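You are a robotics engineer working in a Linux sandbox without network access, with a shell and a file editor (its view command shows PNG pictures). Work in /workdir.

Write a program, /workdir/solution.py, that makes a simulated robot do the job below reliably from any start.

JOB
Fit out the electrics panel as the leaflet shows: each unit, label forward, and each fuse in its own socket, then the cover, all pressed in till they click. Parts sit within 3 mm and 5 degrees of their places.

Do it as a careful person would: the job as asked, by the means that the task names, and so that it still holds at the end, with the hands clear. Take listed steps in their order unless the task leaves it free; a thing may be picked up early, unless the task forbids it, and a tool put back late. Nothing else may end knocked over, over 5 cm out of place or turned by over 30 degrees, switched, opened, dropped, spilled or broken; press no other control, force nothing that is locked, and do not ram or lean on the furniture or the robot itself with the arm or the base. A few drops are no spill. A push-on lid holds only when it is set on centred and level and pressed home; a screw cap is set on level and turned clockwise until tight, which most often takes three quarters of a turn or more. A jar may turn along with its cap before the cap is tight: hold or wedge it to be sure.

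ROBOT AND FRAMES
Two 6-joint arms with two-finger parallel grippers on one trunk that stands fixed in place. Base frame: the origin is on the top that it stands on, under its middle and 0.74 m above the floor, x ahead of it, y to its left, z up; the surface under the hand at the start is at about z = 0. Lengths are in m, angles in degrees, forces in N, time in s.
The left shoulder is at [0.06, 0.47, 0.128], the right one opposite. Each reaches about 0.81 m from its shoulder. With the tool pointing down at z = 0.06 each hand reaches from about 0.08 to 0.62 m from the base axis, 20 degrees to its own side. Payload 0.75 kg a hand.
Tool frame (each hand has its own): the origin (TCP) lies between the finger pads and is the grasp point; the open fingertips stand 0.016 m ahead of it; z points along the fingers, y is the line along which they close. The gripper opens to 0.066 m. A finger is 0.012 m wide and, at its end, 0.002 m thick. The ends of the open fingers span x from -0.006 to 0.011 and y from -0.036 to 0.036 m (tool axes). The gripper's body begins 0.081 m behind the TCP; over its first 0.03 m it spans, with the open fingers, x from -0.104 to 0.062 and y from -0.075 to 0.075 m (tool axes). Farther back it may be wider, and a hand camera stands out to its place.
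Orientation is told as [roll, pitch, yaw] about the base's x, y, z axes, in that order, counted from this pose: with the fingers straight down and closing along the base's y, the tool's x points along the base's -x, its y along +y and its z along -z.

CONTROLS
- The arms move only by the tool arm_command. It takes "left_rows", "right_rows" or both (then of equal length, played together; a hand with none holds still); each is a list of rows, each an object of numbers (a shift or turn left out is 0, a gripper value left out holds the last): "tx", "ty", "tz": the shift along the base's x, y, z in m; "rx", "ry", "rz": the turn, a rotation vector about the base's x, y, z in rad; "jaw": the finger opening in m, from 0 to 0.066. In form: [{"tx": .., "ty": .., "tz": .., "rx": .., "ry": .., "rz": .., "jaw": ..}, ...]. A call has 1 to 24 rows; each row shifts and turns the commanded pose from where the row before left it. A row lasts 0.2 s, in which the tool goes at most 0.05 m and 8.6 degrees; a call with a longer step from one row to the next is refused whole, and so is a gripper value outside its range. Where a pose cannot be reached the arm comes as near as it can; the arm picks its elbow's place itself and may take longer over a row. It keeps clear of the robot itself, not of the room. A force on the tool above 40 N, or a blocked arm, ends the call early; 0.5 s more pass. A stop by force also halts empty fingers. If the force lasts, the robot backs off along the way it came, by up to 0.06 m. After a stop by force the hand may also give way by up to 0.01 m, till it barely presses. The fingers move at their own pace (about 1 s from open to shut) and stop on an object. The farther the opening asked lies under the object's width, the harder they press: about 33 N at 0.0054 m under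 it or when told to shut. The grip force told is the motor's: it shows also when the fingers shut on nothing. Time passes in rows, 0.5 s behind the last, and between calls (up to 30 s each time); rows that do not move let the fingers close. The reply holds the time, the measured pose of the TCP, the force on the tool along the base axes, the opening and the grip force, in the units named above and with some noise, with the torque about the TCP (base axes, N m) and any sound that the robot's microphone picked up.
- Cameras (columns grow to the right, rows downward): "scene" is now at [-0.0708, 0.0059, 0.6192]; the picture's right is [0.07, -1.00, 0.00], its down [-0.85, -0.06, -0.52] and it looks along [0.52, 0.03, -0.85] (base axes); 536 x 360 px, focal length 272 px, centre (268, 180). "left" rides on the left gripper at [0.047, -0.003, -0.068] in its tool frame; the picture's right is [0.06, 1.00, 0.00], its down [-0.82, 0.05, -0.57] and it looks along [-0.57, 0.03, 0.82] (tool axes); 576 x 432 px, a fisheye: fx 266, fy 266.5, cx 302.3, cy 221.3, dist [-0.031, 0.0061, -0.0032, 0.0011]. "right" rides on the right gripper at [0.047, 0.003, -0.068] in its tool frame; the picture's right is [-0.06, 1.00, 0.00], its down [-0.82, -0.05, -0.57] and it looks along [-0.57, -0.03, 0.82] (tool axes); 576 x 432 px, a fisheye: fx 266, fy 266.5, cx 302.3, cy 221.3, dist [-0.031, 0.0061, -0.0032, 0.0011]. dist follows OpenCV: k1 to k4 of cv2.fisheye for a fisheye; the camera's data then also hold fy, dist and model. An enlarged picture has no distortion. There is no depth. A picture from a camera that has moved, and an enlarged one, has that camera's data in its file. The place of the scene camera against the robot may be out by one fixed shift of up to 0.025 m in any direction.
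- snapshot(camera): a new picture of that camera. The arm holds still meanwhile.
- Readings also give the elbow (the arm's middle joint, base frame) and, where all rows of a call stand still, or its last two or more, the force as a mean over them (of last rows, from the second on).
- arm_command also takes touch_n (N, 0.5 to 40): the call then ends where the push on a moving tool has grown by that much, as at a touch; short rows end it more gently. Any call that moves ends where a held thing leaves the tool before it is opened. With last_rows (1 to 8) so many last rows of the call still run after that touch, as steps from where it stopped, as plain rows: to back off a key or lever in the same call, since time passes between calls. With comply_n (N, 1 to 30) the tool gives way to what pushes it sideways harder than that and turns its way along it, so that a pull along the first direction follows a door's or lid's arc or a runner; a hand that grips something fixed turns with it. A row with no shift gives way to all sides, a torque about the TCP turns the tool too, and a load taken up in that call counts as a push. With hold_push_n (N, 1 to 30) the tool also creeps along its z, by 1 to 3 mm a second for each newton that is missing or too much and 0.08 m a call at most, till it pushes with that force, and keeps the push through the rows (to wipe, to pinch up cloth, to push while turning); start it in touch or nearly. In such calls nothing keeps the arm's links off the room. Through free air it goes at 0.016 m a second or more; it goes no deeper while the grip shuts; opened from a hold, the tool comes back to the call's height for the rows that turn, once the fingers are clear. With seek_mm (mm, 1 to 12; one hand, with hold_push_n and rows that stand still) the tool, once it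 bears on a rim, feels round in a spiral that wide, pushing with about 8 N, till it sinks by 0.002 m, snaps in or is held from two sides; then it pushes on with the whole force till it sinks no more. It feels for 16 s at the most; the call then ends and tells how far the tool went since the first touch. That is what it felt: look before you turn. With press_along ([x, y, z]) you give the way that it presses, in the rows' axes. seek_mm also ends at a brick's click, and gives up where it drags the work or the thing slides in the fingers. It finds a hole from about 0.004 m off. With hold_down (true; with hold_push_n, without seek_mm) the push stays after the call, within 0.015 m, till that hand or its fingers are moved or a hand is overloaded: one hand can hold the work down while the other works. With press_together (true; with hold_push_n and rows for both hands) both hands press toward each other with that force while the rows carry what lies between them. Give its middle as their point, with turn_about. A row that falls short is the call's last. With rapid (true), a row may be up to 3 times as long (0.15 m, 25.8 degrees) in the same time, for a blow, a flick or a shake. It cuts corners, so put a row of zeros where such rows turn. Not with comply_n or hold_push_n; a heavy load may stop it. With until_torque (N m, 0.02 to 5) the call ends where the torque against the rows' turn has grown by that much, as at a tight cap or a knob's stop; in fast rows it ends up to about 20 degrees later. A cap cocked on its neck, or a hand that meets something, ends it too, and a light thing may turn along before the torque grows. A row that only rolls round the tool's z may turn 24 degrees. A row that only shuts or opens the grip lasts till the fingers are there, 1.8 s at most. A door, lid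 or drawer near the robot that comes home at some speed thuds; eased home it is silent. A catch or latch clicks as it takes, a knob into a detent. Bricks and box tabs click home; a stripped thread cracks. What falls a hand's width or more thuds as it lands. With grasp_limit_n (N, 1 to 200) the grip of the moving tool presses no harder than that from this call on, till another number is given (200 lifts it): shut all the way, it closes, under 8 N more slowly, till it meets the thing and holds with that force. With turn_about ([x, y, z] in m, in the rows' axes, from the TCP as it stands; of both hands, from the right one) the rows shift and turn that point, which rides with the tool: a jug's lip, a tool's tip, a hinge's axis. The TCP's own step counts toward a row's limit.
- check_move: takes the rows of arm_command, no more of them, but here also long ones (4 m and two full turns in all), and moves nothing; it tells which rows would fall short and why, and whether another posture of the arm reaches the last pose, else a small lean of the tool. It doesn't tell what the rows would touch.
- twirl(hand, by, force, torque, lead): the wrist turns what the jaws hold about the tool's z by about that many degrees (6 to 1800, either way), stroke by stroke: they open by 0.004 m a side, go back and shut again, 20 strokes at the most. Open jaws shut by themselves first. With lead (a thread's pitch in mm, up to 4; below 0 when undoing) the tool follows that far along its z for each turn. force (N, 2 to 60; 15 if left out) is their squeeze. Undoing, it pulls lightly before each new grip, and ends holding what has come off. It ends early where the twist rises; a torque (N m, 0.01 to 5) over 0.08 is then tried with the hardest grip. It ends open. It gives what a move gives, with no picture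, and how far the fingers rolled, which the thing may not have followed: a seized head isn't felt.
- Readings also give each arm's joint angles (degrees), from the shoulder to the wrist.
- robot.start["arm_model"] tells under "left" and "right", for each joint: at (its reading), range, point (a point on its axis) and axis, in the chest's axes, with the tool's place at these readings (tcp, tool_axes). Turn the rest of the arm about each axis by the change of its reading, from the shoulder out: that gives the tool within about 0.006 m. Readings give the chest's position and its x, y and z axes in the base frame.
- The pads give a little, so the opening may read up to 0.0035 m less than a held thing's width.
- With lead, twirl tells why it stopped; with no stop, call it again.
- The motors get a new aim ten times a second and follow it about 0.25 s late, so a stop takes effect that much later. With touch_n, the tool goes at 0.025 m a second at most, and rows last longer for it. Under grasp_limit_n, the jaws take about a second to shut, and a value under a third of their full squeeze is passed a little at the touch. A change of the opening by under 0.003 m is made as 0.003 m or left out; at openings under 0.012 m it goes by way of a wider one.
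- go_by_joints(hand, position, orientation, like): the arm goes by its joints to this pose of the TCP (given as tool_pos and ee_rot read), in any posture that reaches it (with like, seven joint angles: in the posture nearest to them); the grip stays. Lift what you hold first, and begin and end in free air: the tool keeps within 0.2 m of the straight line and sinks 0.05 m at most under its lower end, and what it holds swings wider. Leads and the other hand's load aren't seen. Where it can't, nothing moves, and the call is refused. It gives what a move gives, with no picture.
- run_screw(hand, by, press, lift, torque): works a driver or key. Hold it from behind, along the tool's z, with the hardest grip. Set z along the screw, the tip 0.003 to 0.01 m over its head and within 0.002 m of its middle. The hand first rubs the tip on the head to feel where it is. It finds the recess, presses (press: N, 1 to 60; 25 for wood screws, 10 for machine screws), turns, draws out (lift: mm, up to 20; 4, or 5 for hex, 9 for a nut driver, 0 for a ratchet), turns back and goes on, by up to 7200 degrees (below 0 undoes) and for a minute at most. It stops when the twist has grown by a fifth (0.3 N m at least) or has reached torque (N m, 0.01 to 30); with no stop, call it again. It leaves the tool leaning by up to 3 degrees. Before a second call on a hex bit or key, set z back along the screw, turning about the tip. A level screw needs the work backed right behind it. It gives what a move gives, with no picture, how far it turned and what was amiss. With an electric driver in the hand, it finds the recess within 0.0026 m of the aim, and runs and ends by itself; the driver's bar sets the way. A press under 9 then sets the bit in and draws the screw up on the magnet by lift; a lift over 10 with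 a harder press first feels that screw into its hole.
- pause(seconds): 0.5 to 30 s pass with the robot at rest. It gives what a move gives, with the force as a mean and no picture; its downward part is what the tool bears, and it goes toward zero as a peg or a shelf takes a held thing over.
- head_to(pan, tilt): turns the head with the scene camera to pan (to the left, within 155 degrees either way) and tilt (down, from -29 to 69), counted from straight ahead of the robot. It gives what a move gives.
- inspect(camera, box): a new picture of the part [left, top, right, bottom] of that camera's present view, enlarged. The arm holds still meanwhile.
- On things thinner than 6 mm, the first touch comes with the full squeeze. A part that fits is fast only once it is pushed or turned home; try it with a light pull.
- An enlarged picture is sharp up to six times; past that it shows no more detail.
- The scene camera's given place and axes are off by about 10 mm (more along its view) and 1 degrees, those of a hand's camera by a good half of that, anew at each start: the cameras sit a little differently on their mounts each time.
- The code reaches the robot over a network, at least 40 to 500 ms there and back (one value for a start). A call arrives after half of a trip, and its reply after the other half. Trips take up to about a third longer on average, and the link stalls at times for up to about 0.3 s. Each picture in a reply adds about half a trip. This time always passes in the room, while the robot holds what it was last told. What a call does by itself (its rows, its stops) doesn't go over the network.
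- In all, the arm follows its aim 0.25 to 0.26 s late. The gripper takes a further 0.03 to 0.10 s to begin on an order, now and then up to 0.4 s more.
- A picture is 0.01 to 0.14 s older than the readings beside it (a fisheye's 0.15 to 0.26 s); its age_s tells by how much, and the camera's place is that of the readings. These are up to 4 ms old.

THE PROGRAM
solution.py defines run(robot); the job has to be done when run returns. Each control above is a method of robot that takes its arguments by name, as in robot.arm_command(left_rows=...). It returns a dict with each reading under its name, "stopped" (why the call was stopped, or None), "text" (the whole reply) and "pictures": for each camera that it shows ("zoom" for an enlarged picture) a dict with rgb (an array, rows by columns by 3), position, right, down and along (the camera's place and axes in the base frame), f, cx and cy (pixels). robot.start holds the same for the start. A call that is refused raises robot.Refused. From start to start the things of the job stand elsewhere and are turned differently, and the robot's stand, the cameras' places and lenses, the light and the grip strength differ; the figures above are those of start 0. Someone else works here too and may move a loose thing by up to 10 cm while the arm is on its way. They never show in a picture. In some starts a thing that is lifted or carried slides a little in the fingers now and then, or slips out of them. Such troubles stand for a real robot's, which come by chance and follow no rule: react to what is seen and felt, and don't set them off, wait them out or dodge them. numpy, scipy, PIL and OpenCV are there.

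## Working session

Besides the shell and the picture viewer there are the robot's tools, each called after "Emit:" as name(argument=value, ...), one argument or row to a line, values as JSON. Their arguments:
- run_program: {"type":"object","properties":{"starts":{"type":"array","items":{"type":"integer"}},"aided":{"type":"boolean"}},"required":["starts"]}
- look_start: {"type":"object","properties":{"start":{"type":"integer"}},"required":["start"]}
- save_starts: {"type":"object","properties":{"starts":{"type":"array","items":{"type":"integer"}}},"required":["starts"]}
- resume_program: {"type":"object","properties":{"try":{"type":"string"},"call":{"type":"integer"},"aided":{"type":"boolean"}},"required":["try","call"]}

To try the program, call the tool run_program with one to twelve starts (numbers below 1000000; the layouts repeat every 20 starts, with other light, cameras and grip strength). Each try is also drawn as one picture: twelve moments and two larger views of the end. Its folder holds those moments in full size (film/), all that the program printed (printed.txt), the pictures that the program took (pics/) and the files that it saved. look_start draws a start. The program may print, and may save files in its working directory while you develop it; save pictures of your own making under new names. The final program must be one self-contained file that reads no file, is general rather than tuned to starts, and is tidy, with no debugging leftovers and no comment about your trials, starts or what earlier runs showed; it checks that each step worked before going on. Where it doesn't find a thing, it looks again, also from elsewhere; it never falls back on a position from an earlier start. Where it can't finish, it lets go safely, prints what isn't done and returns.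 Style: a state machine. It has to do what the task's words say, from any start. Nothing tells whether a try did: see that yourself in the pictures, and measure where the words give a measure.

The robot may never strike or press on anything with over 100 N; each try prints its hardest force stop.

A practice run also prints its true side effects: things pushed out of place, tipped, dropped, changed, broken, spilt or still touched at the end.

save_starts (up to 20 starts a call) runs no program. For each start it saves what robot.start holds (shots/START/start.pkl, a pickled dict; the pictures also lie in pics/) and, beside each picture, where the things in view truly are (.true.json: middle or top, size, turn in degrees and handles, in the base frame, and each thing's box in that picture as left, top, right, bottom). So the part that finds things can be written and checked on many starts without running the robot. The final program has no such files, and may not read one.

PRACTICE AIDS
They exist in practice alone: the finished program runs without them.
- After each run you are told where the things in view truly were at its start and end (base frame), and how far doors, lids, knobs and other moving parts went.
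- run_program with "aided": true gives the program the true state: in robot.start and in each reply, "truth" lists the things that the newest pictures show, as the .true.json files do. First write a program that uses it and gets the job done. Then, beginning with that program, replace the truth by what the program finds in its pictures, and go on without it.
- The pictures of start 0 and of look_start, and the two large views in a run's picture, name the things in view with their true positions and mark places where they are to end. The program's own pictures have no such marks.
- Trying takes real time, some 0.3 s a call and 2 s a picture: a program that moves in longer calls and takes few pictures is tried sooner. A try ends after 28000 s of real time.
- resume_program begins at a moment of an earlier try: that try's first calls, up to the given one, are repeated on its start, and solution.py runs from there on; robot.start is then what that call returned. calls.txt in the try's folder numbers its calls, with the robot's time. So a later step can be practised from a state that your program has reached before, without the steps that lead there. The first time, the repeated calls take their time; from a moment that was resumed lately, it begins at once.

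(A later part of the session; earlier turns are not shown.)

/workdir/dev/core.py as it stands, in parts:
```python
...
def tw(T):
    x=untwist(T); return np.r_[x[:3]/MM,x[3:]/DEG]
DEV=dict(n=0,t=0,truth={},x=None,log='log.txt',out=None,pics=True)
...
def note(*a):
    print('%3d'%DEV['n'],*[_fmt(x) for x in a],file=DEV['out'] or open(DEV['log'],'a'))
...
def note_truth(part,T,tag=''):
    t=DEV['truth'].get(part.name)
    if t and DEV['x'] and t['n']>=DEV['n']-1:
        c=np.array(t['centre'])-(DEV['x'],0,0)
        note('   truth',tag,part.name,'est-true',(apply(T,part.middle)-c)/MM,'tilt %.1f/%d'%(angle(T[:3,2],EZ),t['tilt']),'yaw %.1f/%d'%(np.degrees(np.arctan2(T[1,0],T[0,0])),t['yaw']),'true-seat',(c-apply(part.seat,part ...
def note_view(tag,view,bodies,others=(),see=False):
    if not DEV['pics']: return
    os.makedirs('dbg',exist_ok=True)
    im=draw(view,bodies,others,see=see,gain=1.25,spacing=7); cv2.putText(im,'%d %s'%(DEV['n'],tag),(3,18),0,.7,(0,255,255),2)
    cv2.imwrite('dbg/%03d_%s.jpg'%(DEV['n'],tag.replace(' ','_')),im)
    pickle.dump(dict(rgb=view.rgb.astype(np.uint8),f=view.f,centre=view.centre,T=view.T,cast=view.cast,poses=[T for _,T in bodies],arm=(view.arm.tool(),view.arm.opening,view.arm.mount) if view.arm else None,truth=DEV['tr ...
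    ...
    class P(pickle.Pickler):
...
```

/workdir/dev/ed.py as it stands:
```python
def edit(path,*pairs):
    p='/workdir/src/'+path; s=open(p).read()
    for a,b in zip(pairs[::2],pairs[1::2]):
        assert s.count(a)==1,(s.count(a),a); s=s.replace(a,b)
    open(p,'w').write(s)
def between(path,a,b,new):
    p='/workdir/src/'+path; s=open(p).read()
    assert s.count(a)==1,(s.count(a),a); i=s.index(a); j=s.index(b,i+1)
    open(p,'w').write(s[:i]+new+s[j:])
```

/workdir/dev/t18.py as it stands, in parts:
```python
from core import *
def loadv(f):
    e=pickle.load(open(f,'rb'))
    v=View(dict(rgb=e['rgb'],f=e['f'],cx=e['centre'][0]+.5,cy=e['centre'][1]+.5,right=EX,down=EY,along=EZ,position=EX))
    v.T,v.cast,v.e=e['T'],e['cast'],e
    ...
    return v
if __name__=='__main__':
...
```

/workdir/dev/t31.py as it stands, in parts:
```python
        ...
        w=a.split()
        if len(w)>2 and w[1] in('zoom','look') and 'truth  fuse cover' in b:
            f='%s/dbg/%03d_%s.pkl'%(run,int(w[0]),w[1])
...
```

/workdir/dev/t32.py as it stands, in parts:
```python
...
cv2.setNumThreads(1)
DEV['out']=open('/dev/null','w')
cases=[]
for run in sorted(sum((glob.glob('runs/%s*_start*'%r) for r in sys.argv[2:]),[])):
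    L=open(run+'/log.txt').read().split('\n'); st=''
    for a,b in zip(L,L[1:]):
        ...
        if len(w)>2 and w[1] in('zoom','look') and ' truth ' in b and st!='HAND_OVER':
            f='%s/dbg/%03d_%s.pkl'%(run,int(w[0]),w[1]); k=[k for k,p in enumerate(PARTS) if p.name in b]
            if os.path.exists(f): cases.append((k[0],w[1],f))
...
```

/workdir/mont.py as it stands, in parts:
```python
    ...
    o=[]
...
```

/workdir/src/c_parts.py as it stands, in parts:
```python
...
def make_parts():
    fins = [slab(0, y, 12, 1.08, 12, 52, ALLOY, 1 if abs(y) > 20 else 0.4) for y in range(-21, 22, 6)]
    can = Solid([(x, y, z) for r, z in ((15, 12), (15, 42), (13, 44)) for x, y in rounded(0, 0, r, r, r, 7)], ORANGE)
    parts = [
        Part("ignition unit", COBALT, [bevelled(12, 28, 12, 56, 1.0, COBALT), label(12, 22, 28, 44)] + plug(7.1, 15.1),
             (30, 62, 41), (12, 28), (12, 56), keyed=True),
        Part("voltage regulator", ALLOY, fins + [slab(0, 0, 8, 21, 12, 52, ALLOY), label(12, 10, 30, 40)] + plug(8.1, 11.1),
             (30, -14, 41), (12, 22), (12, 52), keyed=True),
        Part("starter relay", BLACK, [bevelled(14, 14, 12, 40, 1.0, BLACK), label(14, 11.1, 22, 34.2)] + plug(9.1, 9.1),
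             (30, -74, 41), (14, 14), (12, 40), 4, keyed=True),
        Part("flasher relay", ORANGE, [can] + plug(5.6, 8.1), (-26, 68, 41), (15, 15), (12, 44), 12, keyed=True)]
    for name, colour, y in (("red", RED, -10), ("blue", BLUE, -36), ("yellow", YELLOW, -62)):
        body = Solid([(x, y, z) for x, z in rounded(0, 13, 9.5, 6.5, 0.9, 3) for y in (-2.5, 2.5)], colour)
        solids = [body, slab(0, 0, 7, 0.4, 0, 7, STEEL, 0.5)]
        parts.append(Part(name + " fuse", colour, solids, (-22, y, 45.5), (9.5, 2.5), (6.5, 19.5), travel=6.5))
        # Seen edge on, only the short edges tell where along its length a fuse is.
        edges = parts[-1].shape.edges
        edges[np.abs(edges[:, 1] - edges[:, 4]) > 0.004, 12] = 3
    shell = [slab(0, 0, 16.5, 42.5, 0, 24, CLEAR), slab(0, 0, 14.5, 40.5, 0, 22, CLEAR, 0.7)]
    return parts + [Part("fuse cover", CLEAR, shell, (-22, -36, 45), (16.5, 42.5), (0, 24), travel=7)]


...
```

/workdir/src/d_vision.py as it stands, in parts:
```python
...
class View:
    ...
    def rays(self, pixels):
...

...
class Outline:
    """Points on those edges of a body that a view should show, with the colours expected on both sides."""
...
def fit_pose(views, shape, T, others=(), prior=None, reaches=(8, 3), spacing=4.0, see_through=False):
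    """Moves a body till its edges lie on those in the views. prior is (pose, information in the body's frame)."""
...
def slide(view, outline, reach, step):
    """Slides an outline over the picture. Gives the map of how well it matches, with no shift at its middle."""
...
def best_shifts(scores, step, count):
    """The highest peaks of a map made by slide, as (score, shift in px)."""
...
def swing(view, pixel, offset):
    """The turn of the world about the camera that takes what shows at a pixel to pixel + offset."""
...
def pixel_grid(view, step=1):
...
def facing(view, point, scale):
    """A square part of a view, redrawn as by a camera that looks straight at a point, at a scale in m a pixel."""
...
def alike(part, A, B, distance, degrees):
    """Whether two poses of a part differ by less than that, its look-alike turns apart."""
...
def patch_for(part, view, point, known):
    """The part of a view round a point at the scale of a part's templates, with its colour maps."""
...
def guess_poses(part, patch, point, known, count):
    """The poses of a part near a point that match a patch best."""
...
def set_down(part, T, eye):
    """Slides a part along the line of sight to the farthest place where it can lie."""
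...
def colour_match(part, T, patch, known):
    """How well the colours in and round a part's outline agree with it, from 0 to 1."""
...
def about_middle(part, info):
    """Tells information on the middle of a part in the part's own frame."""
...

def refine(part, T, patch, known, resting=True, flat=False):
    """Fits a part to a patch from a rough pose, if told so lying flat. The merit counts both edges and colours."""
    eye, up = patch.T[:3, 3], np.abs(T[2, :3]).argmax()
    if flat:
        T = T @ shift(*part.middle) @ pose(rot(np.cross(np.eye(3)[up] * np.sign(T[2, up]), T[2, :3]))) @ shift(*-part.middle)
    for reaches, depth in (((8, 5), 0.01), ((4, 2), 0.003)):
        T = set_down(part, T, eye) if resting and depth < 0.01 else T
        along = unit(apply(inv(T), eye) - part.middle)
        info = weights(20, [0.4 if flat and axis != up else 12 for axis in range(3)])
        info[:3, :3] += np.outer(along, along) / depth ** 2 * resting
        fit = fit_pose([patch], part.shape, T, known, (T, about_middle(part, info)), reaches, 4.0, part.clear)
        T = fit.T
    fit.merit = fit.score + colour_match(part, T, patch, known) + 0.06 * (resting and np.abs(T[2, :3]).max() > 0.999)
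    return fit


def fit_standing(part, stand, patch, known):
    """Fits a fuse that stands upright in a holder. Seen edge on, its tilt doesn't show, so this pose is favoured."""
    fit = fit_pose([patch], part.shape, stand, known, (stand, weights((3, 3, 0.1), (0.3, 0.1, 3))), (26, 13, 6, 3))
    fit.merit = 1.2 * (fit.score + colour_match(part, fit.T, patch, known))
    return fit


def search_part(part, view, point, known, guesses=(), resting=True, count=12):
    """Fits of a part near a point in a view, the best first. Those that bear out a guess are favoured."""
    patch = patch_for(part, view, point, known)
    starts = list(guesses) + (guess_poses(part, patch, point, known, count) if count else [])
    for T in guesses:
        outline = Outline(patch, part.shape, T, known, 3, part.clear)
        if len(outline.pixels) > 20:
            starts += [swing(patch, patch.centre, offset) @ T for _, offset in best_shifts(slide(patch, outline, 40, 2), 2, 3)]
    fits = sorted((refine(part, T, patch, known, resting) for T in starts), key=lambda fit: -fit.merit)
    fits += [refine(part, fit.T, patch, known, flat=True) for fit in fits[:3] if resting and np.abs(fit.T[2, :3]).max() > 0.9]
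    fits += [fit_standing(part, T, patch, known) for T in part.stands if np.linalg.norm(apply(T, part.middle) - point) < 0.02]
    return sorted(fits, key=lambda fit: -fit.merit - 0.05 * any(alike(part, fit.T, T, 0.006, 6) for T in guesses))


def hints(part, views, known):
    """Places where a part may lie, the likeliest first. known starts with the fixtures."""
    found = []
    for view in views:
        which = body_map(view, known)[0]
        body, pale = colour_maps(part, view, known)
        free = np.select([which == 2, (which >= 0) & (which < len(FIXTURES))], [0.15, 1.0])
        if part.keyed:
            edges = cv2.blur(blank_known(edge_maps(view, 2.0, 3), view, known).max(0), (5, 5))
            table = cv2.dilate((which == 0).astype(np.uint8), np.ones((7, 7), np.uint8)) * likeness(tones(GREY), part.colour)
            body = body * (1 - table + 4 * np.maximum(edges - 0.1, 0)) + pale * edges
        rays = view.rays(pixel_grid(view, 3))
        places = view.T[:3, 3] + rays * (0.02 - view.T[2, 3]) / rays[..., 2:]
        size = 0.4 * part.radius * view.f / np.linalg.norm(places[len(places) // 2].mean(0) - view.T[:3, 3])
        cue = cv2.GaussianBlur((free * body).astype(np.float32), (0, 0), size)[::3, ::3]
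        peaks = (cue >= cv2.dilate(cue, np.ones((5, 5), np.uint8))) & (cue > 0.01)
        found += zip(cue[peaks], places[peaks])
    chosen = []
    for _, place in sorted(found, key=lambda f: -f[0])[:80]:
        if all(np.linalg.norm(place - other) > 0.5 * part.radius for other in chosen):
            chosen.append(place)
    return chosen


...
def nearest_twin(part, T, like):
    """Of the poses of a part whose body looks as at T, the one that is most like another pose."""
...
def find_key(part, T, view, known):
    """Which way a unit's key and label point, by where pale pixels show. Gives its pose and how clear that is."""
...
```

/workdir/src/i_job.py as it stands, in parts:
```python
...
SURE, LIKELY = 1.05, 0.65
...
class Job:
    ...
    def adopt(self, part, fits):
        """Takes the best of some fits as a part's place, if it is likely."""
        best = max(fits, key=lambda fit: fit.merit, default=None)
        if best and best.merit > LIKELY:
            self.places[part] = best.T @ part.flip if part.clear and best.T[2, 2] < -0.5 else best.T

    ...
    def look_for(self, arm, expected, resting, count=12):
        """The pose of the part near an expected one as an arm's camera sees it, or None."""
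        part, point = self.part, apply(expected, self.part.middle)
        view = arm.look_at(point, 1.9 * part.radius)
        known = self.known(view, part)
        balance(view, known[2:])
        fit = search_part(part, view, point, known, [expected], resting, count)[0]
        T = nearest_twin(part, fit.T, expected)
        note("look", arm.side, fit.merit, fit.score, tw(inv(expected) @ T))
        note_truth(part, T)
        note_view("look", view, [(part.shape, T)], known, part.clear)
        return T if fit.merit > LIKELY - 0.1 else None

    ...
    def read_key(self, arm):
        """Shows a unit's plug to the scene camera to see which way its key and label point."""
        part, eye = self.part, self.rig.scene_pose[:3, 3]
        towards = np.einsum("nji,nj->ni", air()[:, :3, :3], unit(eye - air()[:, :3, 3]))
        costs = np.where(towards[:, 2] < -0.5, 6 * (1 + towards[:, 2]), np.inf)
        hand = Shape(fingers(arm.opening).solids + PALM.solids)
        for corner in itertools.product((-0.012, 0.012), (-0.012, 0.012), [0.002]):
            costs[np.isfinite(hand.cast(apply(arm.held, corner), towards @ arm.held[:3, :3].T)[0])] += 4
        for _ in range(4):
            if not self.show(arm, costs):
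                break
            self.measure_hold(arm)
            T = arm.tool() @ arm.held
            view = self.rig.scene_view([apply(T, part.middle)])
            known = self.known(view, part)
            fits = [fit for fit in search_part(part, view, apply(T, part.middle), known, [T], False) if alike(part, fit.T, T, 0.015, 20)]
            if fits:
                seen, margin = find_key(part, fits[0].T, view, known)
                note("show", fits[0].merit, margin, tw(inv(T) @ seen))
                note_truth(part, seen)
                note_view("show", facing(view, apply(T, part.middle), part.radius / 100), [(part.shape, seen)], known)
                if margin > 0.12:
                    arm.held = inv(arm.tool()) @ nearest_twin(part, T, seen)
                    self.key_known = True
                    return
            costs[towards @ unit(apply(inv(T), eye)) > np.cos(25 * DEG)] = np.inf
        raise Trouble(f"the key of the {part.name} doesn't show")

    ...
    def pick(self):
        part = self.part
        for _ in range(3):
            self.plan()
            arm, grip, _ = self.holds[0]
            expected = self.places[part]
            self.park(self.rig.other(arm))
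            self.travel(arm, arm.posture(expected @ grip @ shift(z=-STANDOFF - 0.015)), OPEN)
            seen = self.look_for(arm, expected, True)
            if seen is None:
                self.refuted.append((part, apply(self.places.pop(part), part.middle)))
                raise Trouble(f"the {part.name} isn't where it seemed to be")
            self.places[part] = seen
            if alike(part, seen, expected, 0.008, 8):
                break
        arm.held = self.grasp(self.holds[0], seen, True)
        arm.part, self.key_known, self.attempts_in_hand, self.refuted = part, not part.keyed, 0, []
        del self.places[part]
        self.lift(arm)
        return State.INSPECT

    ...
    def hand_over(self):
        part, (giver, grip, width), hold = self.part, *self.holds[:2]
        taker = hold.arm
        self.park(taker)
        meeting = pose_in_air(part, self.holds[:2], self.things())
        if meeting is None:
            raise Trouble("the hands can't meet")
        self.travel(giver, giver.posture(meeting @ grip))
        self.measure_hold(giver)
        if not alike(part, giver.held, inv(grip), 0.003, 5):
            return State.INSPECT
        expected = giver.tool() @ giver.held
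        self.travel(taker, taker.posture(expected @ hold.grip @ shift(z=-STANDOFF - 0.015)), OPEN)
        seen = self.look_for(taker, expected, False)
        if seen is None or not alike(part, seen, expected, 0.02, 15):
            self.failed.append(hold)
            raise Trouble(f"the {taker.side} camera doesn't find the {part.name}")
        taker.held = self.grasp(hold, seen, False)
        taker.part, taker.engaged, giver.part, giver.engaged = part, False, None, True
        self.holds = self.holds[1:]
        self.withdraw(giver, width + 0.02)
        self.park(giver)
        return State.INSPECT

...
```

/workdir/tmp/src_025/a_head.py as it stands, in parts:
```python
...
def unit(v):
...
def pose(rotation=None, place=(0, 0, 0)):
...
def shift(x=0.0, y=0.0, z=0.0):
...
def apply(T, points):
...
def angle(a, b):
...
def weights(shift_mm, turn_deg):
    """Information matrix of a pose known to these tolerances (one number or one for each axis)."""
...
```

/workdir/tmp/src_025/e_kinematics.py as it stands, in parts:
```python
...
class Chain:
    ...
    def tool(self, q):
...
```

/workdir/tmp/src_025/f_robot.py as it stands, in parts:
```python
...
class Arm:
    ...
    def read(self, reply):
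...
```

View /workdir/tmp/m.jpg

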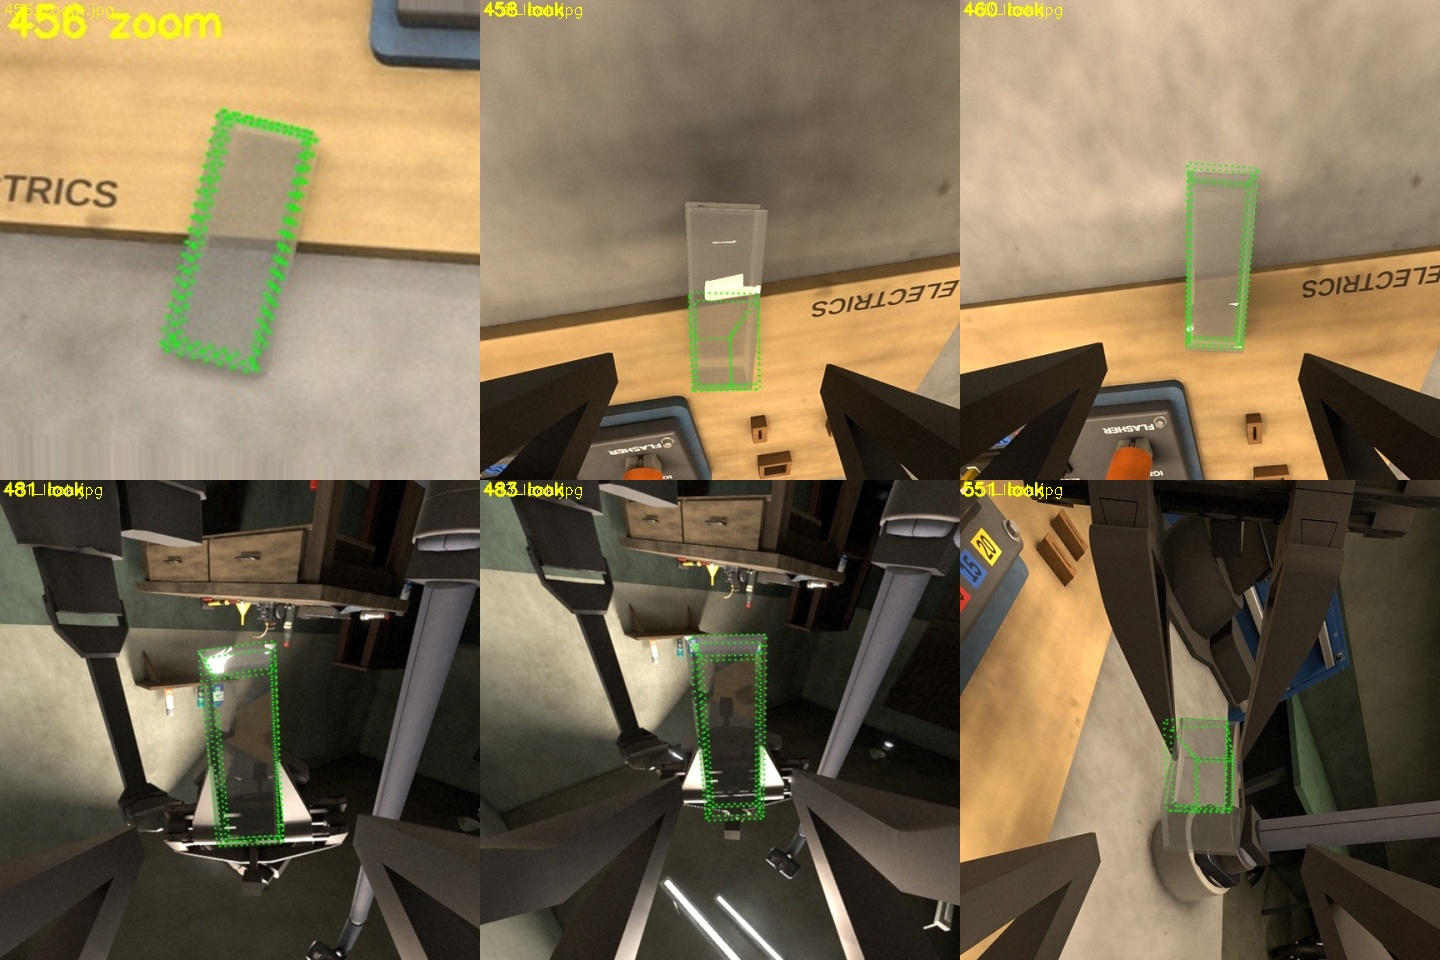

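```bash
cd /workdir; export OMP_NUM_THREADS=1 OPENBLAS_NUM_THREADS=1; cat > dev/t33.py <<'E'
from t18 import *
import glob
DEV['out']=open('/dev/null','w')
part=PARTS[-1]
def layers(view,T):
    pix=pixel_grid(view,3).reshape(-1,2); R=T[:3,:3]; o=apply(inv(T),view.T[:3,3]); r=view.rays(pix)@R
    def through(z,m):
        p=o+r*((z-o[2])/r[:,2])[:,None]; return (np.abs(p[:,:2])<part.half_size+m).all(1)
    return pix,through(0,-0.003)&~through(0.024,0.001),through(0.024,-0.003)&~through(0,0.001)
for run in sorted(glob.glob('runs/026_start*')):
    L=open(run+'/log.txt').read().split('\n'); st=''
    for a,b in zip(L,L[1:]):
        w=a.split()
        if '=====' in a: st=w[2]
        if len(w)>2 and w[1] in('zoom','look','hold') and 'truth  fuse cover' in b:
            f='%s/dbg/%03d_%s.pkl'%(run,int(w[0]),w[1]); v=loadv(f); T=v.e['poses'][0]; t=v.e['truth']['fuse cover']
            tilt=angle(T[:3,2],EZ)
            if abs(180-tilt-t['tilt'])<abs(tilt-t['tilt']) and abs(t['tilt']-90)>3: T=T@part.flip; tilt=180-tilt
            if abs(tilt-t['tilt'])>8: continue
            s=[fit_pose([v],part.shape,P,FIXTURES+v.hand,(P,weights(1,1)),(4,2,2),3.0,True).score for P in (T,T@part.flip)]
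            view=angle(T[:3,2],v.T[:3,3]-apply(T,part.middle))
            print(f[9:].replace('/dbg/',' ')[:-4].ljust(18),st.ljust(9),'view %3.0f'%view,'%.2f %+.3f'%(s[0],s[0]-s[1]))
E
python dev/t33.py | column -c 200
```

```text
bash: column: command not found
```

```bash
cd /workdir; export OMP_NUM_THREADS=1 OPENBLAS_NUM_THREADS=1; python dev/t33.py | paste - - - 
```

```text
start11 051_zoom   FIND      view  78 0.62 +0.064	start11 401_zoom   FIND      view  78 0.62 +0.064	start11 403_look   PICK      view  91 0.55 +0.003
start11 405_look   PICK      view  92 0.56 +0.063	start11 417_hold   INSPECT   view  96 0.68 +0.157	start11 420_hold   HAND_OVER view  96 0.72 +0.186
start11 422_look   HAND_OVER view   3 0.66 +0.037	start11 424_look   HAND_OVER view   0 0.59 +0.041	start11 437_hold   INSPECT   view  11 0.62 +0.121
start11 440_hold   INSERT    view  10 0.62 +0.079	start11 443_hold   INSERT    view  10 0.65 +0.097	start13 051_zoom   FIND      view  49 0.55 +0.029
start13 435_zoom   FIND      view  48 0.57 +0.026	start13 437_look   PICK      view  16 0.65 +0.025	start13 439_look   PICK      view  21 0.65 +0.043
start13 450_hold   INSPECT   view  27 0.65 +0.085	start13 452_hold   INSERT    view  27 0.66 +0.076	start13 455_hold   INSERT    view  27 0.62 +0.064
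start2 051_zoom    FIND      view   7 0.57 +0.012	start2 393_zoom    FIND      view   7 0.57 +0.001	start2 425_zoom    FIND      view   7 0.59 +0.022
start2 456_zoom    FIND      view   7 0.58 +0.003	start2 460_look    PICK      view   4 0.60 -0.007	start2 463_look    PICK      view  44 0.62 +0.038
start2 465_look    PICK      view  47 0.58 +0.003	start2 476_hold    INSPECT   view  56 0.63 +0.126	start2 478_hold    HAND_OVER view  55 0.59 +0.083
start2 481_look    HAND_OVER view 168 0.57 +0.021	start2 483_look    HAND_OVER view 179 0.54 -0.015	start2 500_hold    INSPECT   view  54 0.45 -0.039
start2 502_hold    HAND_OVER view  54 0.53 +0.066	start2 504_look    HAND_OVER view 147 0.66 +0.021	start2 506_look    HAND_OVER view 141 0.67 -0.019
start2 522_hold    INSPECT   view 133 0.60 -0.050	start2 525_hold    INSERT    view 133 0.56 -0.035	start2 528_hold    INSERT    view 133 0.53 -0.041
start2 534_hold    INSPECT   view 132 0.56 -0.047	start2 536_hold    HAND_OVER view 132 0.56 -0.033	start2 538_look    HAND_OVER view  75 0.61 +0.033
start2 540_look    HAND_OVER view  71 0.57 +0.051	start2 546_hold    INSPECT   view 132 0.53 -0.057	start2 548_hold    HAND_OVER view 132 0.55 -0.056
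start2 569_zoom    FIND      view 143 0.65 +0.010	start2 572_look    PICK      view 165 0.78 -0.038	start2 574_look    PICK      view 160 0.78 -0.075
start2 585_hold    INSPECT   view 158 0.58 -0.121	start2 588_hold    INSERT    view 157 0.64 -0.054	start2 591_hold    INSERT    view 157 0.62 -0.079
start2 597_hold    INSPECT   view 154 0.59 -0.068	start2 600_hold    HAND_OVER view 155 0.56 -0.054	start2 602_look    HAND_OVER view  14 0.68 +0.025
start2 604_look    HAND_OVER view   2 0.69 +0.044	start2 619_hold    INSPECT   view   3 0.59 +0.102	start2 621_hold    INSERT    view   4 0.59 +0.043
start2 624_hold    INSERT    view   5 0.59 +0.062	start2 627_hold    INSERT    view   5 0.61 +0.087	start3 051_zoom    FIND      view  39 0.59 +0.074
start3 413_zoom    FIND      view  39 0.58 +0.069	start3 415_look    PICK      view  16 0.69 +0.047	start3 417_look    PICK      view  20 0.69 +0.061
start3 428_hold    INSPECT   view  27 0.58 +0.091	start3 431_hold    INSERT    view  27 0.58 +0.094	start3 434_hold    INSERT    view  27 0.56 +0.047
start5 051_zoom    FIND      view   3 0.63 +0.010	start5 415_zoom    FIND      view   4 0.61 +0.014	start5 418_look    PICK      view   1 0.72 +0.022
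start5 420_look    PICK      view   4 0.70 +0.017	start5 431_hold    INSPECT   view  11 0.70 +0.104	start5 436_hold    INSERT    view  11 0.62 +0.065
start5 439_hold    INSERT    view  11 0.68 +0.085	start7 048_zoom    FIND      view  41 0.56 +0.054	start7 403_zoom    FIND      view  40 0.56 +0.075
start7 406_look    PICK      view  15 0.75 +0.024	start7 408_look    PICK      view  24 0.71 +0.053	start7 419_hold    INSPECT   view  30 0.60 +0.097
start7 423_hold    INSERT    view  30 0.62 +0.076	start7 426_hold    INSERT    view  29 0.61 +0.049	start8 051_zoom    FIND      view  28 0.60 +0.057
start8 521_zoom    FIND      view  28 0.60 +0.051	start8 523_look    PICK      view  16 0.75 +0.023	start8 525_look    PICK      view  24 0.63 +0.051
start8 536_hold    INSPECT   view  29 0.69 +0.094	start8 538_hold    INSERT    view  27 0.65 +0.064	start8 541_hold    INSERT    view  27 0.63 +0.049
```

```bash
cd /workdir/dev; python - <<'E'
from ed import *
between('d_vision.py','def refine(','def fit_standing(','''def refine(part, T, patch, known, resting=True, play=(20, 12)):
    """Fits a part to a patch from a pose that may be out by play (mm, degrees). The merit counts edges and colours."""
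    eye = patch.T[:3, 3]
    for reaches, depth in (((8, 5), 0.01), ((4, 2), 0.003)):
        T = set_down(part, T, eye) if resting and depth < 0.01 else T
        along = unit(apply(inv(T), eye) - part.middle)
        info = weights(*play)
        info[:3, :3] += np.outer(along, along) / depth ** 2 * resting
        fit = fit_pose([patch], part.shape, T, known, (T, about_middle(part, info)), reaches, 4.0, part.clear)
        T = fit.T
    fit.merit = fit.score + colour_match(part, T, patch, known) + 0.06 * (resting and np.abs(T[2, :3]).max() > 0.999)
    return fit


def fit_flat(part, T, patch, known):
    """Fits a part that lies flat on the side that is lowest at T."""
    up = np.sign(T[2, :3]) * (np.arange(3) == np.abs(T[2, :3]).argmax())
    T = T @ shift(*part.middle) @ pose(rot(np.cross(up, T[2, :3]))) @ shift(*-part.middle)
    return refine(part, T, patch, known, True, (20, np.where(up, 12, 0.4)))


''')
between('d_vision.py','def search_part(','def hints(','''def nearby(part, T, patch, known):
    """A pose of a part, and that pose slid across a patch to where its edges match best."""
    outline = Outline(patch, part.shape, T, known, 3, part.clear)
    shifts = best_shifts(slide(patch, outline, 40, 2), 2, 3) if len(outline.pixels) > 20 else []
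    return [T] + [swing(patch, patch.centre, offset) @ T for _, offset in shifts]


def search_part(part, view, point, known, guesses=(), resting=True, count=12, favour=0.05):
    """Fits of a part near a point in a view, the best first. Those that bear out a guess are favoured."""
    patch = patch_for(part, view, point, known)
    starts = [start for T in guesses for start in nearby(part, T, patch, known)]
    starts += guess_poses(part, patch, point, known, count) if count else []
    fits = sorted((refine(part, T, patch, known, resting) for T in starts), key=lambda fit: -fit.merit)
    fits += [fit_flat(part, fit.T, patch, known) for fit in fits[:3] if resting and np.abs(fit.T[2, :3]).max() > 0.9]
    fits += [fit_standing(part, T, patch, known) for T in part.stands if np.linalg.norm(apply(T, part.middle) - point) < 0.02]
    return sorted(fits, key=lambda fit: -fit.merit - favour * any(alike(part, fit.T, T, 0.01, 12) for T in guesses))


def fit_offered(part, view, T, known):
    """Fits a part that a hand, not the view's own, holds at about T."""
    patch = patch_for(part, view, apply(T, part.middle), known)
    fits = [refine(part, start, patch, known, False, (2, 0.6)) for start in nearby(part, T, patch, known)]
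    return max(fits, key=lambda fit: fit.merit - np.dot((12, 0.02), gap(fit.T, T)))


def upright(part, T):
    """A pose of a resting part. The cover looks much the same upside down, and is taken to be the right way up."""
    return T @ part.flip if part.clear and T[2, 2] < -0.5 else T


''')
edit('i_job.py','''best.T @ part.flip if part.clear and best.T[2, 2] < -0.5 else best.T''','upright(part, best.T)',
'''        fit = search_part(part, view, point, known, [expected], resting, count)[0]
        T = nearest_twin(part, fit.T, expected)
''','''        if resting:
            fit = search_part(part, view, point, known, [expected], True, count, 0.2)[0]
            T = upright(part, nearest_twin(part, fit.T, expected))
        else:
            fit = fit_offered(part, view, expected, known)
            T = fit.T
''','''        return T if fit.merit > LIKELY - 0.1 else None''','''        return T if fit.merit > (0.55 if resting else 0.42) else None''',
'''            fits = [fit for fit in search_part(part, view, apply(T, part.middle), known, [T], False) if alike(part, fit.T, T, 0.015, 20)]
            if fits:
                seen, margin = find_key(part, fits[0].T, view, known)
                note("show", fits[0].merit, margin, tw(inv(T) @ seen))
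                note_truth(part, seen)
                note_view("show", facing(view, apply(T, part.middle), part.radius / 100), [(part.shape, seen)], known)
                if margin > 0.12:
                    arm.held = inv(arm.tool()) @ nearest_twin(part, T, seen)
                    self.key_known = True
                    return
''','''            fit = fit_offered(part, view, T, known)
            seen, margin = find_key(part, fit.T, view, known)
            note("show", fit.merit, margin, tw(inv(T) @ seen))
            note_truth(part, seen)
            note_view("show", facing(view, apply(T, part.middle), part.radius / 100), [(part.shape, seen)], known)
            if fit.merit > 0.42 and margin > 0.12:
                arm.held = inv(arm.tool()) @ nearest_twin(part, T, seen)
                self.key_known = True
                return
''','''        if seen is None or not alike(part, seen, expected, 0.02, 15):''','''        if seen is None:''')
E
cd ..; export OMP_NUM_THREADS=1 OPENBLAS_NUM_THREADS=1; cat > dev/t34.py <<'E'
# hand-over looks, fitted anew from the expected pose
from t18 import *
import glob
from multiprocessing import Pool
cv2.setNumThreads(1)
DEV['out']=open('/dev/null','w')
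cases=[]
for run in sorted(sum((glob.glob('runs/%s*_start*'%r) for r in sys.argv[1:]),[])):
    L=open(run+'/log.txt').read().split('\n'); st=''; hold=None
    for a,b in zip(L,L[1:]):
        w=a.split()
        if '=====' in a: st=w[2]
        if len(w)>2 and w[1]=='hold': hold='%s/dbg/%03d_hold.pkl'%(run,int(w[0]))
        if len(w)>2 and w[1]=='look' and ' truth ' in b and st=='HAND_OVER':
            cases.append(([k for k,p in enumerate(PARTS) if p.name in b][0],'%s/dbg/%03d_look.pkl'%(run,int(w[0])),hold,float(w[3])))
def one(c):
    k,f,hold,m=c; part=PARTS[k]; v=loadv(f); h=loadv(hold); E=h.e['poses'][0]
    T=v.e['poses'][0]; t=v.e['truth'][part.name]; c=np.array(t['centre'])-(v.e['x'],0,0)
    fit=fit_offered(part,v,E,FIXTURES+v.hand+h.hand+[(PALM,h.hand[0][1])])
    def e(T):
        tilt=angle(T[:3,2],EZ); return [np.linalg.norm(apply(T,part.middle)-c)/MM,min(abs(tilt-t['tilt']),abs(180-tilt-t['tilt']))]
    return part.name,e(E)+e(T)+e(fit.T)+[fit.merit],f
with Pool(2) as P: R=P.map(one,cases,4)
for key in sorted({r[0] for r in R}):
    a=np.array([r[1] for r in R if r[0]==key]); print(key,len(a),'rms exp/old/new',np.sqrt((a[:,:6]**2).mean(0)),'median',np.median(a[:,:6],0),'min merit %.2f'%a[:,6].min())
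for r in R:
    if r[1][5]>2.5 or r[1][4]>3.2 or r[1][6]<0.5: print('bad',r[0],np.array(r[1]),r[2])
E
time python dev/t34.py 022 025 026
```

```text
flasher relay 28 rms exp/old/new [1.9  0.53 1.1  0.46 1.05 0.33] median [1.44 0.35 0.96 0.31 0.93 0.22] min merit 0.87
fuse cover 11 rms exp/old/new [1.71 0.99 2.02 9.52 1.36 0.8 ] median [1.72 0.76 1.31 0.92 1.07 0.69] min merit 0.53
ignition unit 26 rms exp/old/new [1.83 0.53 1.95 1.34 1.8  0.46] median [1.71 0.46 1.58 0.56 1.44 0.32] min merit 0.92
starter relay 28 rms exp/old/new [ 2.04  0.38  2.71 15.23  1.51  0.47] median [1.55 0.17 1.48 0.52 1.29 0.22] min merit 0.59
voltage regulator 27 rms exp/old/new [1.76 0.43 2.73 2.23 2.15 0.41] median [1.67 0.43 2.33 0.25 2.28 0.27] min merit 0.57
bad ignition unit [2.6  0.18 3.86 0.2  3.67 0.04 1.25] runs/025_start15/dbg/076_look.pkl
bad ignition unit [1.72 0.46 3.47 1.09 3.41 0.61 1.1 ] runs/026_start13/dbg/076_look.pkl
bad voltage regulator [1.31 0.1  3.32 0.38 3.31 0.27 0.85] runs/026_start8/dbg/177_look.pkl
real	0m14.365s
user	0m26.922s
sys	0m0.605s
```

```bash
cd /workdir; grep -v "creep\|push\|slid?\|overview" runs/026_start8/log.txt | grep -B9 -A7 TROUBLE | cut -c1-200; echo; grep -v "creep\|push\|overview" runs/026_start13/log.txt | grep -B9 -A16 TROUBLE | cut -c1-200
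```

```text
 51    truth  fuse cover est-true [-1.00 -0.62 3.13] tilt 1.1/0 yaw -135.4/-46 true-seat [-57 212 -31]
 51 ===== PICK ignition unit 79.90 real 269
 51 plan ignition unit 1.45 3 -0.29 -0.30 [0.00 0.00] ((right [-1.00 0.00 -0.00] [0.00 -1.00 0.00] [0.00 0.00 34]) (left [0.00 -0.00 -1.00] [1.00 0.00 0.00] [0.00 0.00 34]))
 53 look right 1.50 0.64 [2.18 -2.35 -1.68 -0.32 0.16 -0.88]
 53    truth  ignition unit est-true [-0.55 0.03 -1.10] tilt 89.2/90 yaw -149.8/102 true-seat [-112 -340 -43]
 55 look right 1.41 0.60 [1.19 0.58 0.84 -0.17 -2.66 -0.70]
 55    truth  ignition unit est-true [0.38 -0.47 -1.20] tilt 91.8/90 yaw 24.6/102 true-seat [-112 -340 -43]
 64 grasp right 55.20 56.00 [1.21 1.28 2.09 -0.02 -0.32 -0.03]
 65    TEXT stopped in row 5 (right hand): the held thing left the tool; the commanded pose is now the measured one
 65 TROUBLE the right arm was stopped: stopped in row 5 (right hand): the held thing left the tool; the commanded pose is now the measured one
 65 ===== RECOVER ignition unit 153.30 real 300
 68 ===== FIND ignition unit 158.40 real 303
 75 zoom ignition unit 1.49 [-81 -278 22]
 75    truth  ignition unit est-true [1.92 -1.88 -3.94] tilt 90.0/90 yaw -81.8/102 true-seat [-112 -338 -43]
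 76 zoom flasher relay 1.03 [152 -56 23]
 76    truth  flasher relay est-true [1.04 -0.25 -0.51] tilt 132.8/133 yaw -73.3/25 true-seat [177 -124 -39]
 76 ===== PICK ignition unit 161.00 real 349
--
142    truth  voltage regulator est-true [1.92 0.38 -2.40] tilt 89.6/90 yaw -86.0/158 true-seat [78 152 -41]
143 zoom flasher relay 1.02 [151 -56 24]
143    truth  flasher relay est-true [0.73 -0.21 -0.18] tilt 132.7/133 yaw -73.4/25 true-seat [177 -124 -39]
143 ===== PICK voltage regulator 274.40 real 489
143 plan voltage regulator 1.44 3 -0.30 -0.30 [0.00 0.00] ((left [-1.00 0.00 -0.00] [0.00 -1.00 0.00] [0.00 0.00 32]) (right [0.00 -0.00 -1.00] [-1.00 0.00 0.00] [0.00 0.00 32]))
145 look left 1.16 0.74 [1.56 -1.73 -1.09 -0.55 -0.12 -0.74]
145    truth  voltage regulator est-true [0.14 -0.10 -0.89] tilt 89.7/90 yaw -173.3/158 true-seat [78 152 -41]
147 look left 1.02 0.69 [-0.38 -15 26 0.78 0.03 0.46]
147    truth  voltage regulator est-true [0.82 0.00 -1.27] tilt 89.7/90 yaw -125.0/159 true-seat [73 182 -41]
147 TROUBLE the voltage regulator isn't where it was
147 ===== RECOVER voltage regulator 301.60 real 516
150 ===== FIND voltage regulator 307.50 real 520
153 zoom voltage regulator 1.12 [105 168 23]
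153    truth  voltage regulator est-true [2.66 0.39 -2.71] tilt 90.0/90 yaw -55.0/159 true-seat [73 182 -41]
154 zoom flasher relay 1.02 [152 -56 23]
154    truth  flasher relay est-true [1.22 -0.29 -0.73] tilt 132.8/133 yaw -73.4/25 true-seat [177 -124 -39]
154 ===== PICK voltage regulator 311.40 real 562
--
286    truth  starter relay est-true [-0.30 -0.23 -0.52] tilt 0.4/0 yaw -0.1/-90 true-seat [-0.42 -1.00 43]
287 seat 0.70 607.70 [0.03 -0.19 0.31 -0.01 -0.19 -0.06]
287 align [-0.50 -0.97 42 0.22 -0.12 -0.06]
289 hold right 0.53 0.53 359.80 26.80 [-0.08 -0.01 0.08 0.23 -0.10 0.12]
289    truth  starter relay est-true [0.32 0.22 -0.13] tilt 0.1/0 yaw 0.0/-90 true-seat [-2.42 -4.00 22]
290 seat 0.65 560.50 [0.00 -0.58 -0.10 -0.05 -0.22 -0.09]
290 align [-2.01 -3.20 22 0.10 0.20 0.13]
305    in? False [-1.01 0.44 8.73 1.45 -0.57 -0.15]
306    truth  starter relay est-true [0.11 0.39 0.51] tilt 1.6/1 yaw -0.2/-90 true-seat [-1.42 -1.00 8.10]
306 TROUBLE the starter relay missed its socket
306 ===== RECOVER starter relay 582.40 real 862
308 ===== INSPECT starter relay 586.00 real 865
310 hold right 0.58 0.84 339.40 26.80 [-0.11 -0.00 2.50 -0.32 1.32 0.15]
310    truth  starter relay est-true [0.46 0.36 -1.77] tilt 11.0/11 yaw 6.1/-83 true-seat [-140 75 68]
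310 plan starter relay 0.02 1 0.00 0.02 [0.00] ((right [-0.02 -0.00 -1.00] [0.00 -1.00 0.00] [1.67 -0.19 26]))
310 ===== INSERT starter relay 589.80 real 873
312 hold right 0.58 0.64 357.90 26.80 [-0.07 -0.02 0.07 -0.01 0.05 0.02]
--
354 plan flasher relay 2.71 8 0.00 -0.30 [0.00 0.00] ((right [-0.28 0.41 0.87] [-0.83 -0.55 -0.00] [-0.12 -0.04 29]) (left [0.00 -0.00 -1.00] [0.00 1.00 0.00] [0.00 0.00 28]))
354 ===== HAND_OVER flasher relay 662.00 real 966
357 hold right 0.73 0.90 399.40 28.40 [-0.10 -0.01 -0.01 0.10 -0.19 0.06]
357    truth  flasher relay est-true [2.47 -0.52 -0.61] tilt 71.7/72 yaw -47.2/170 true-seat [-87 -66 66]
359 look left 1.26 0.85 [0.16 -2.04 0.67 0.36 -0.13 0.00]
359    truth  flasher relay est-true [1.01 0.35 -0.10] tilt 71.6/72 yaw -47.0/170 true-seat [-87 -66 67]
361 look left 1.21 0.81 [-0.56 -0.05 -0.29 -0.02 0.11 0.00]
361    truth  flasher relay est-true [0.63 0.35 -0.56] tilt 71.5/71 yaw -47.2/170 true-seat [-87 -66 67]
370 grasp left 33.40 30.00 [-0.98 -1.71 -1.16 0.47 -0.67 0.17]
370 TROUBLE the fingers missed the flasher relay
370 ===== RECOVER flasher relay 701.40 real 997
373 ===== INSPECT flasher relay 706.40 real 1001
377 hold right 0.70 0.73 399.40 28.40 [-0.05 -0.01 0.06 -0.17 -0.04 -0.10]
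377    truth  flasher relay est-true [1.51 -1.21 -0.60] tilt 42.9/43 yaw -91.2/163 true-seat [-85 -138 118]
377 plan flasher relay 2.70 2 0.00 -0.30 [0.00 0.00] ((right [-0.28 0.42 0.87] [-0.83 -0.55 -0.00] [-0.20 0.08 28]) (left [0.00 0.00 -1.00] [0.50 -0.87 0.00] [0.00 0.00 28]))
377 ===== HAND_OVER flasher relay 716.00 real 1014
379 hold right 0.73 0.88 401.40 28.40 [0.08 -0.01 -0.08 0.07 -0.09 0.04]

326    slid? (0.94 0.95 0.35 0.31 0.49 0.43 0.60 0.73 0.89 0.51)
326 hold right 0.39 0.95 291.00 4.10 [0.14 -0.16 -0.65 0.02 0.00 0.23]
326    truth  red fuse est-true [-0.44 -0.81 -0.08] tilt 0.2/0 yaw -0.3/-90 true-seat [-57 -149 22]
326 plan red fuse 0.27 1 0.00 0.27 [0.00] ((right [0.01 -0.00 -1.00] [-0.00 1.00 -0.00] [0.08 0.15 14]))
326 plan red fuse 0.27 1 0.00 0.27 [0.00] ((right [-0.01 0.00 -1.00] [0.00 -1.00 -0.00] [-0.08 -0.15 14]))
326 ===== INSERT red fuse 786.60 real 994
328    slid? (0.88 0.85 0.38 0.27 0.39 0.50 0.54 0.67 0.88 0.59)
328 hold right 0.41 0.88 306.00 4.10 [-2.23 -0.15 -0.66 -0.61 14 0.10]
328    truth  red fuse est-true [-0.59 0.05 2.97] tilt 14.0/0 yaw 0.0/-90 true-seat [-1.50 1.00 36]
328 TROUBLE the red fuse has slid in the fingers
328 ===== RECOVER red fuse 792.20 real 1000
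328 ===== INSPECT red fuse 792.20 real 1000
330    slid? (1.11 1.10 0.48 0.58 0.46 0.69 0.85 0.94 0.90 0.58)
330 hold right 0.41 1.11 321.00 4.10 [-0.29 -0.04 0.54 -0.08 0.00 -0.02]
330    truth  red fuse est-true [-0.64 -0.45 1.85] tilt 11.1/5 yaw 13.9/-77 true-seat [-86 8.00 73]
330 plan red fuse 2.06 1 0.00 2.06 [0.00] ((right [0.25 -0.01 -0.97] [0.00 1.00 -0.01] [0.68 0.18 13]))
330 plan red fuse 2.06 1 0.00 2.06 [0.00] ((right [-0.25 0.01 -0.97] [-0.00 -1.00 -0.01] [-0.68 -0.18 13]))
330 ===== INSERT red fuse 796.60 real 1007
332    slid? (1.17 1.16 0.51 0.61 0.60 0.81 0.86 1.01 0.96 0.59)
332 hold right 0.45 1.17 305.00 4.10 [0.03 -0.01 0.03 -0.06 -0.00 0.17]
332    truth  red fuse est-true [-1.16 -0.24 1.59] tilt 0.2/14 yaw -0.2/-90 true-seat [2.50 1.00 36]
333 seat 0.88 788.65 [0.87 -0.23 0.62 -0.06 0.09 -0.04]
333 align [0.43 0.99 37 0.26 -0.18 -0.20]
335    slid? (1.01 1.02 0.42 0.47 0.48 0.65 0.66 0.86 0.86 0.49)
335 hold right 0.40 1.02 339.00 4.10 [-0.03 -0.03 0.05 -0.29 0.00 -0.32]
335    truth  red fuse est-true [-0.95 -0.48 1.65] tilt 0.3/14 yaw 0.2/-90 true-seat [1.50 1.00 14]
```

```bash
cd /workdir; export OMP_NUM_THREADS=1; awk '$1>=290 && $1<=330' runs/026_start8/log.txt | grep -v "slid?\|truth" | cut -c1-220 | head -60; awk '$1>=361 && $1<=370' runs/026_start8/log.txt | grep -v "slid?\|truth" | cut -c1-160; sed -n 361,371p runs/026_start8/calls.txt; python mont.py tmp/m.jpg 3 576 runs/026_start8/dbg/{306_scene,361_look}.jpg runs/026_start13/dbg/{326,328,330,332}_hold.jpg
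```

```text
290 seat 0.65 560.50 [0.00 -0.58 -0.10 -0.05 -0.22 -0.09]
290 align [-2.01 -3.20 22 0.10 0.20 0.13]
291    creep -1 [-1.43 -2.02 -2.56] [-0.11 0.40 -2.44]
292    creep 0 [-2.37 -3.41 -3.92] [-1.88 -2.26 -5.79]
293    creep 1 [-1.60 -3.48 -0.53] [-2.87 -4.89 -5.31]
294    creep 2 [-0.24 -0.92 4.70] [-2.61 -4.88 -1.17]
295    creep 0 [0.64 -0.68 -1.10] [-1.81 -5.38 -2.32]
295    push [0.00 0.00 0.00] [12 16 -0.10] 0.00
296    push [-0.09 -0.21 -0.01] [10 15 0.30] 0.36
297    push [-0.09 -0.30 0.00] [9.90 16 2.40] 0.33
298    push [-0.08 -0.40 0.01] [9.70 16 4.30] 0.43
299    push [-0.08 -0.50 0.01] [5.70 10 1.20] 0.43
300    push [-0.18 -0.50 0.11] [5.40 8.80 3.00] 0.43
301    push [-0.18 -0.49 0.12] [8.00 13 7.10] 0.51
302    push [-0.18 -0.59 0.12] [7.90 13 9.40] 0.51
303    push [-0.28 -0.69 0.02] [4.10 5.70 6.50] 0.42
305    in? False [-1.01 0.44 8.73 1.45 -0.57 -0.15]
306 TROUBLE the starter relay missed its socket
306 ===== RECOVER starter relay 582.40 real 862
308 ===== INSPECT starter relay 586.00 real 865
310 hold right 0.58 0.84 339.40 26.80 [-0.11 -0.00 2.50 -0.32 1.32 0.15]
310 plan starter relay 0.02 1 0.00 0.02 [0.00] ((right [-0.02 -0.00 -1.00] [0.00 -1.00 0.00] [1.67 -0.19 26]))
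310 ===== INSERT starter relay 589.80 real 873
312 hold right 0.58 0.64 357.90 26.80 [-0.07 -0.02 0.07 -0.01 0.05 0.02]
313 seat 0.69 619.70 [-0.25 -0.32 0.32 0.02 -0.29 0.04]
313 align [0.05 0.82 43 -0.03 0.11 -0.07]
315 hold right 0.48 0.49 308.10 26.80 [-0.08 -0.02 0.09 0.10 -0.03 0.02]
316 seat 0.63 562.50 [0.01 -0.69 0.07 -0.00 -0.20 -0.05]
316 align [-0.59 -0.17 21 -0.11 0.12 0.18]
317    creep 0 [-0.74 -0.29 -3.59] [-0.47 0.28 -2.77]
318    creep 1 [-0.86 -0.29 -0.99] [-1.14 0.04 -2.87]
319    creep -1 [0.97 -0.38 0.51] [-0.19 -0.45 -2.36]
320    creep 0 [0.46 -0.39 -1.18] [0.11 -0.69 -3.66]
321    creep 1 [0.46 -0.40 -0.88] [0.46 -0.99 -4.24]
321    push [0.00 0.00 0.00] [-1.10 -1.50 4.40] 0.00
322    push [0.10 -0.10 -0.30] [-0.80 0.10 6.30] 0.00
323    push [-0.19 0.23 -2.88] [-0.80 0.40 8.00] 0.36
324    push [0.02 0.23 -4.38] [0.60 0.30 15] 0.36
325    push [0.13 0.13 -5.29] [0.60 1.00 17] 0.22
326    TEXT heard: snap
326    push [0.05 0.05 -8.88] [-0.30 -0.60 18] 0.49
327    in? True [-0.74 0.44 -0.02 -0.03 -0.00 0.07]
330 ===== CHECK starter relay 615.50 real 903
361 look left 1.21 0.81 [-0.56 -0.05 -0.29 -0.02 0.11 0.00]
363    creep -4 [-0.89 -1.84 -1.82] [-0.52 -0.94 -2.03]
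364    creep -3 [-0.45 -0.63 0.14] [-0.68 -1.15 -1.38]
365    creep -2 [-0.23 -0.66 -0.36] [-0.73 -1.66 -1.86]
366    creep -1 [0.51 -0.32 -0.80] [-0.10 -1.79 -2.63]
367    creep 0 [-0.49 -0.59 -0.17] [-0.64 -2.37 -2.61]
370 grasp left 33.40 30.00 [-0.98 -1.71 -1.16 0.47 -0.67 0.17]
370 TROUBLE the fingers missed the flasher relay
370 ===== RECOVER flasher relay 701.40 real 997
361 687.8 s inspect
362 689.4 s arm_command
363 690.3 s arm_command
364 691.1 s arm_command
365 691.8 s arm_command
366 692.6 s arm_command
367 693.3 s arm_command
368 694.7 s arm_command
369 700.6 s arm_command
370 701.4 s arm_command
371 702.7 s arm_command
```

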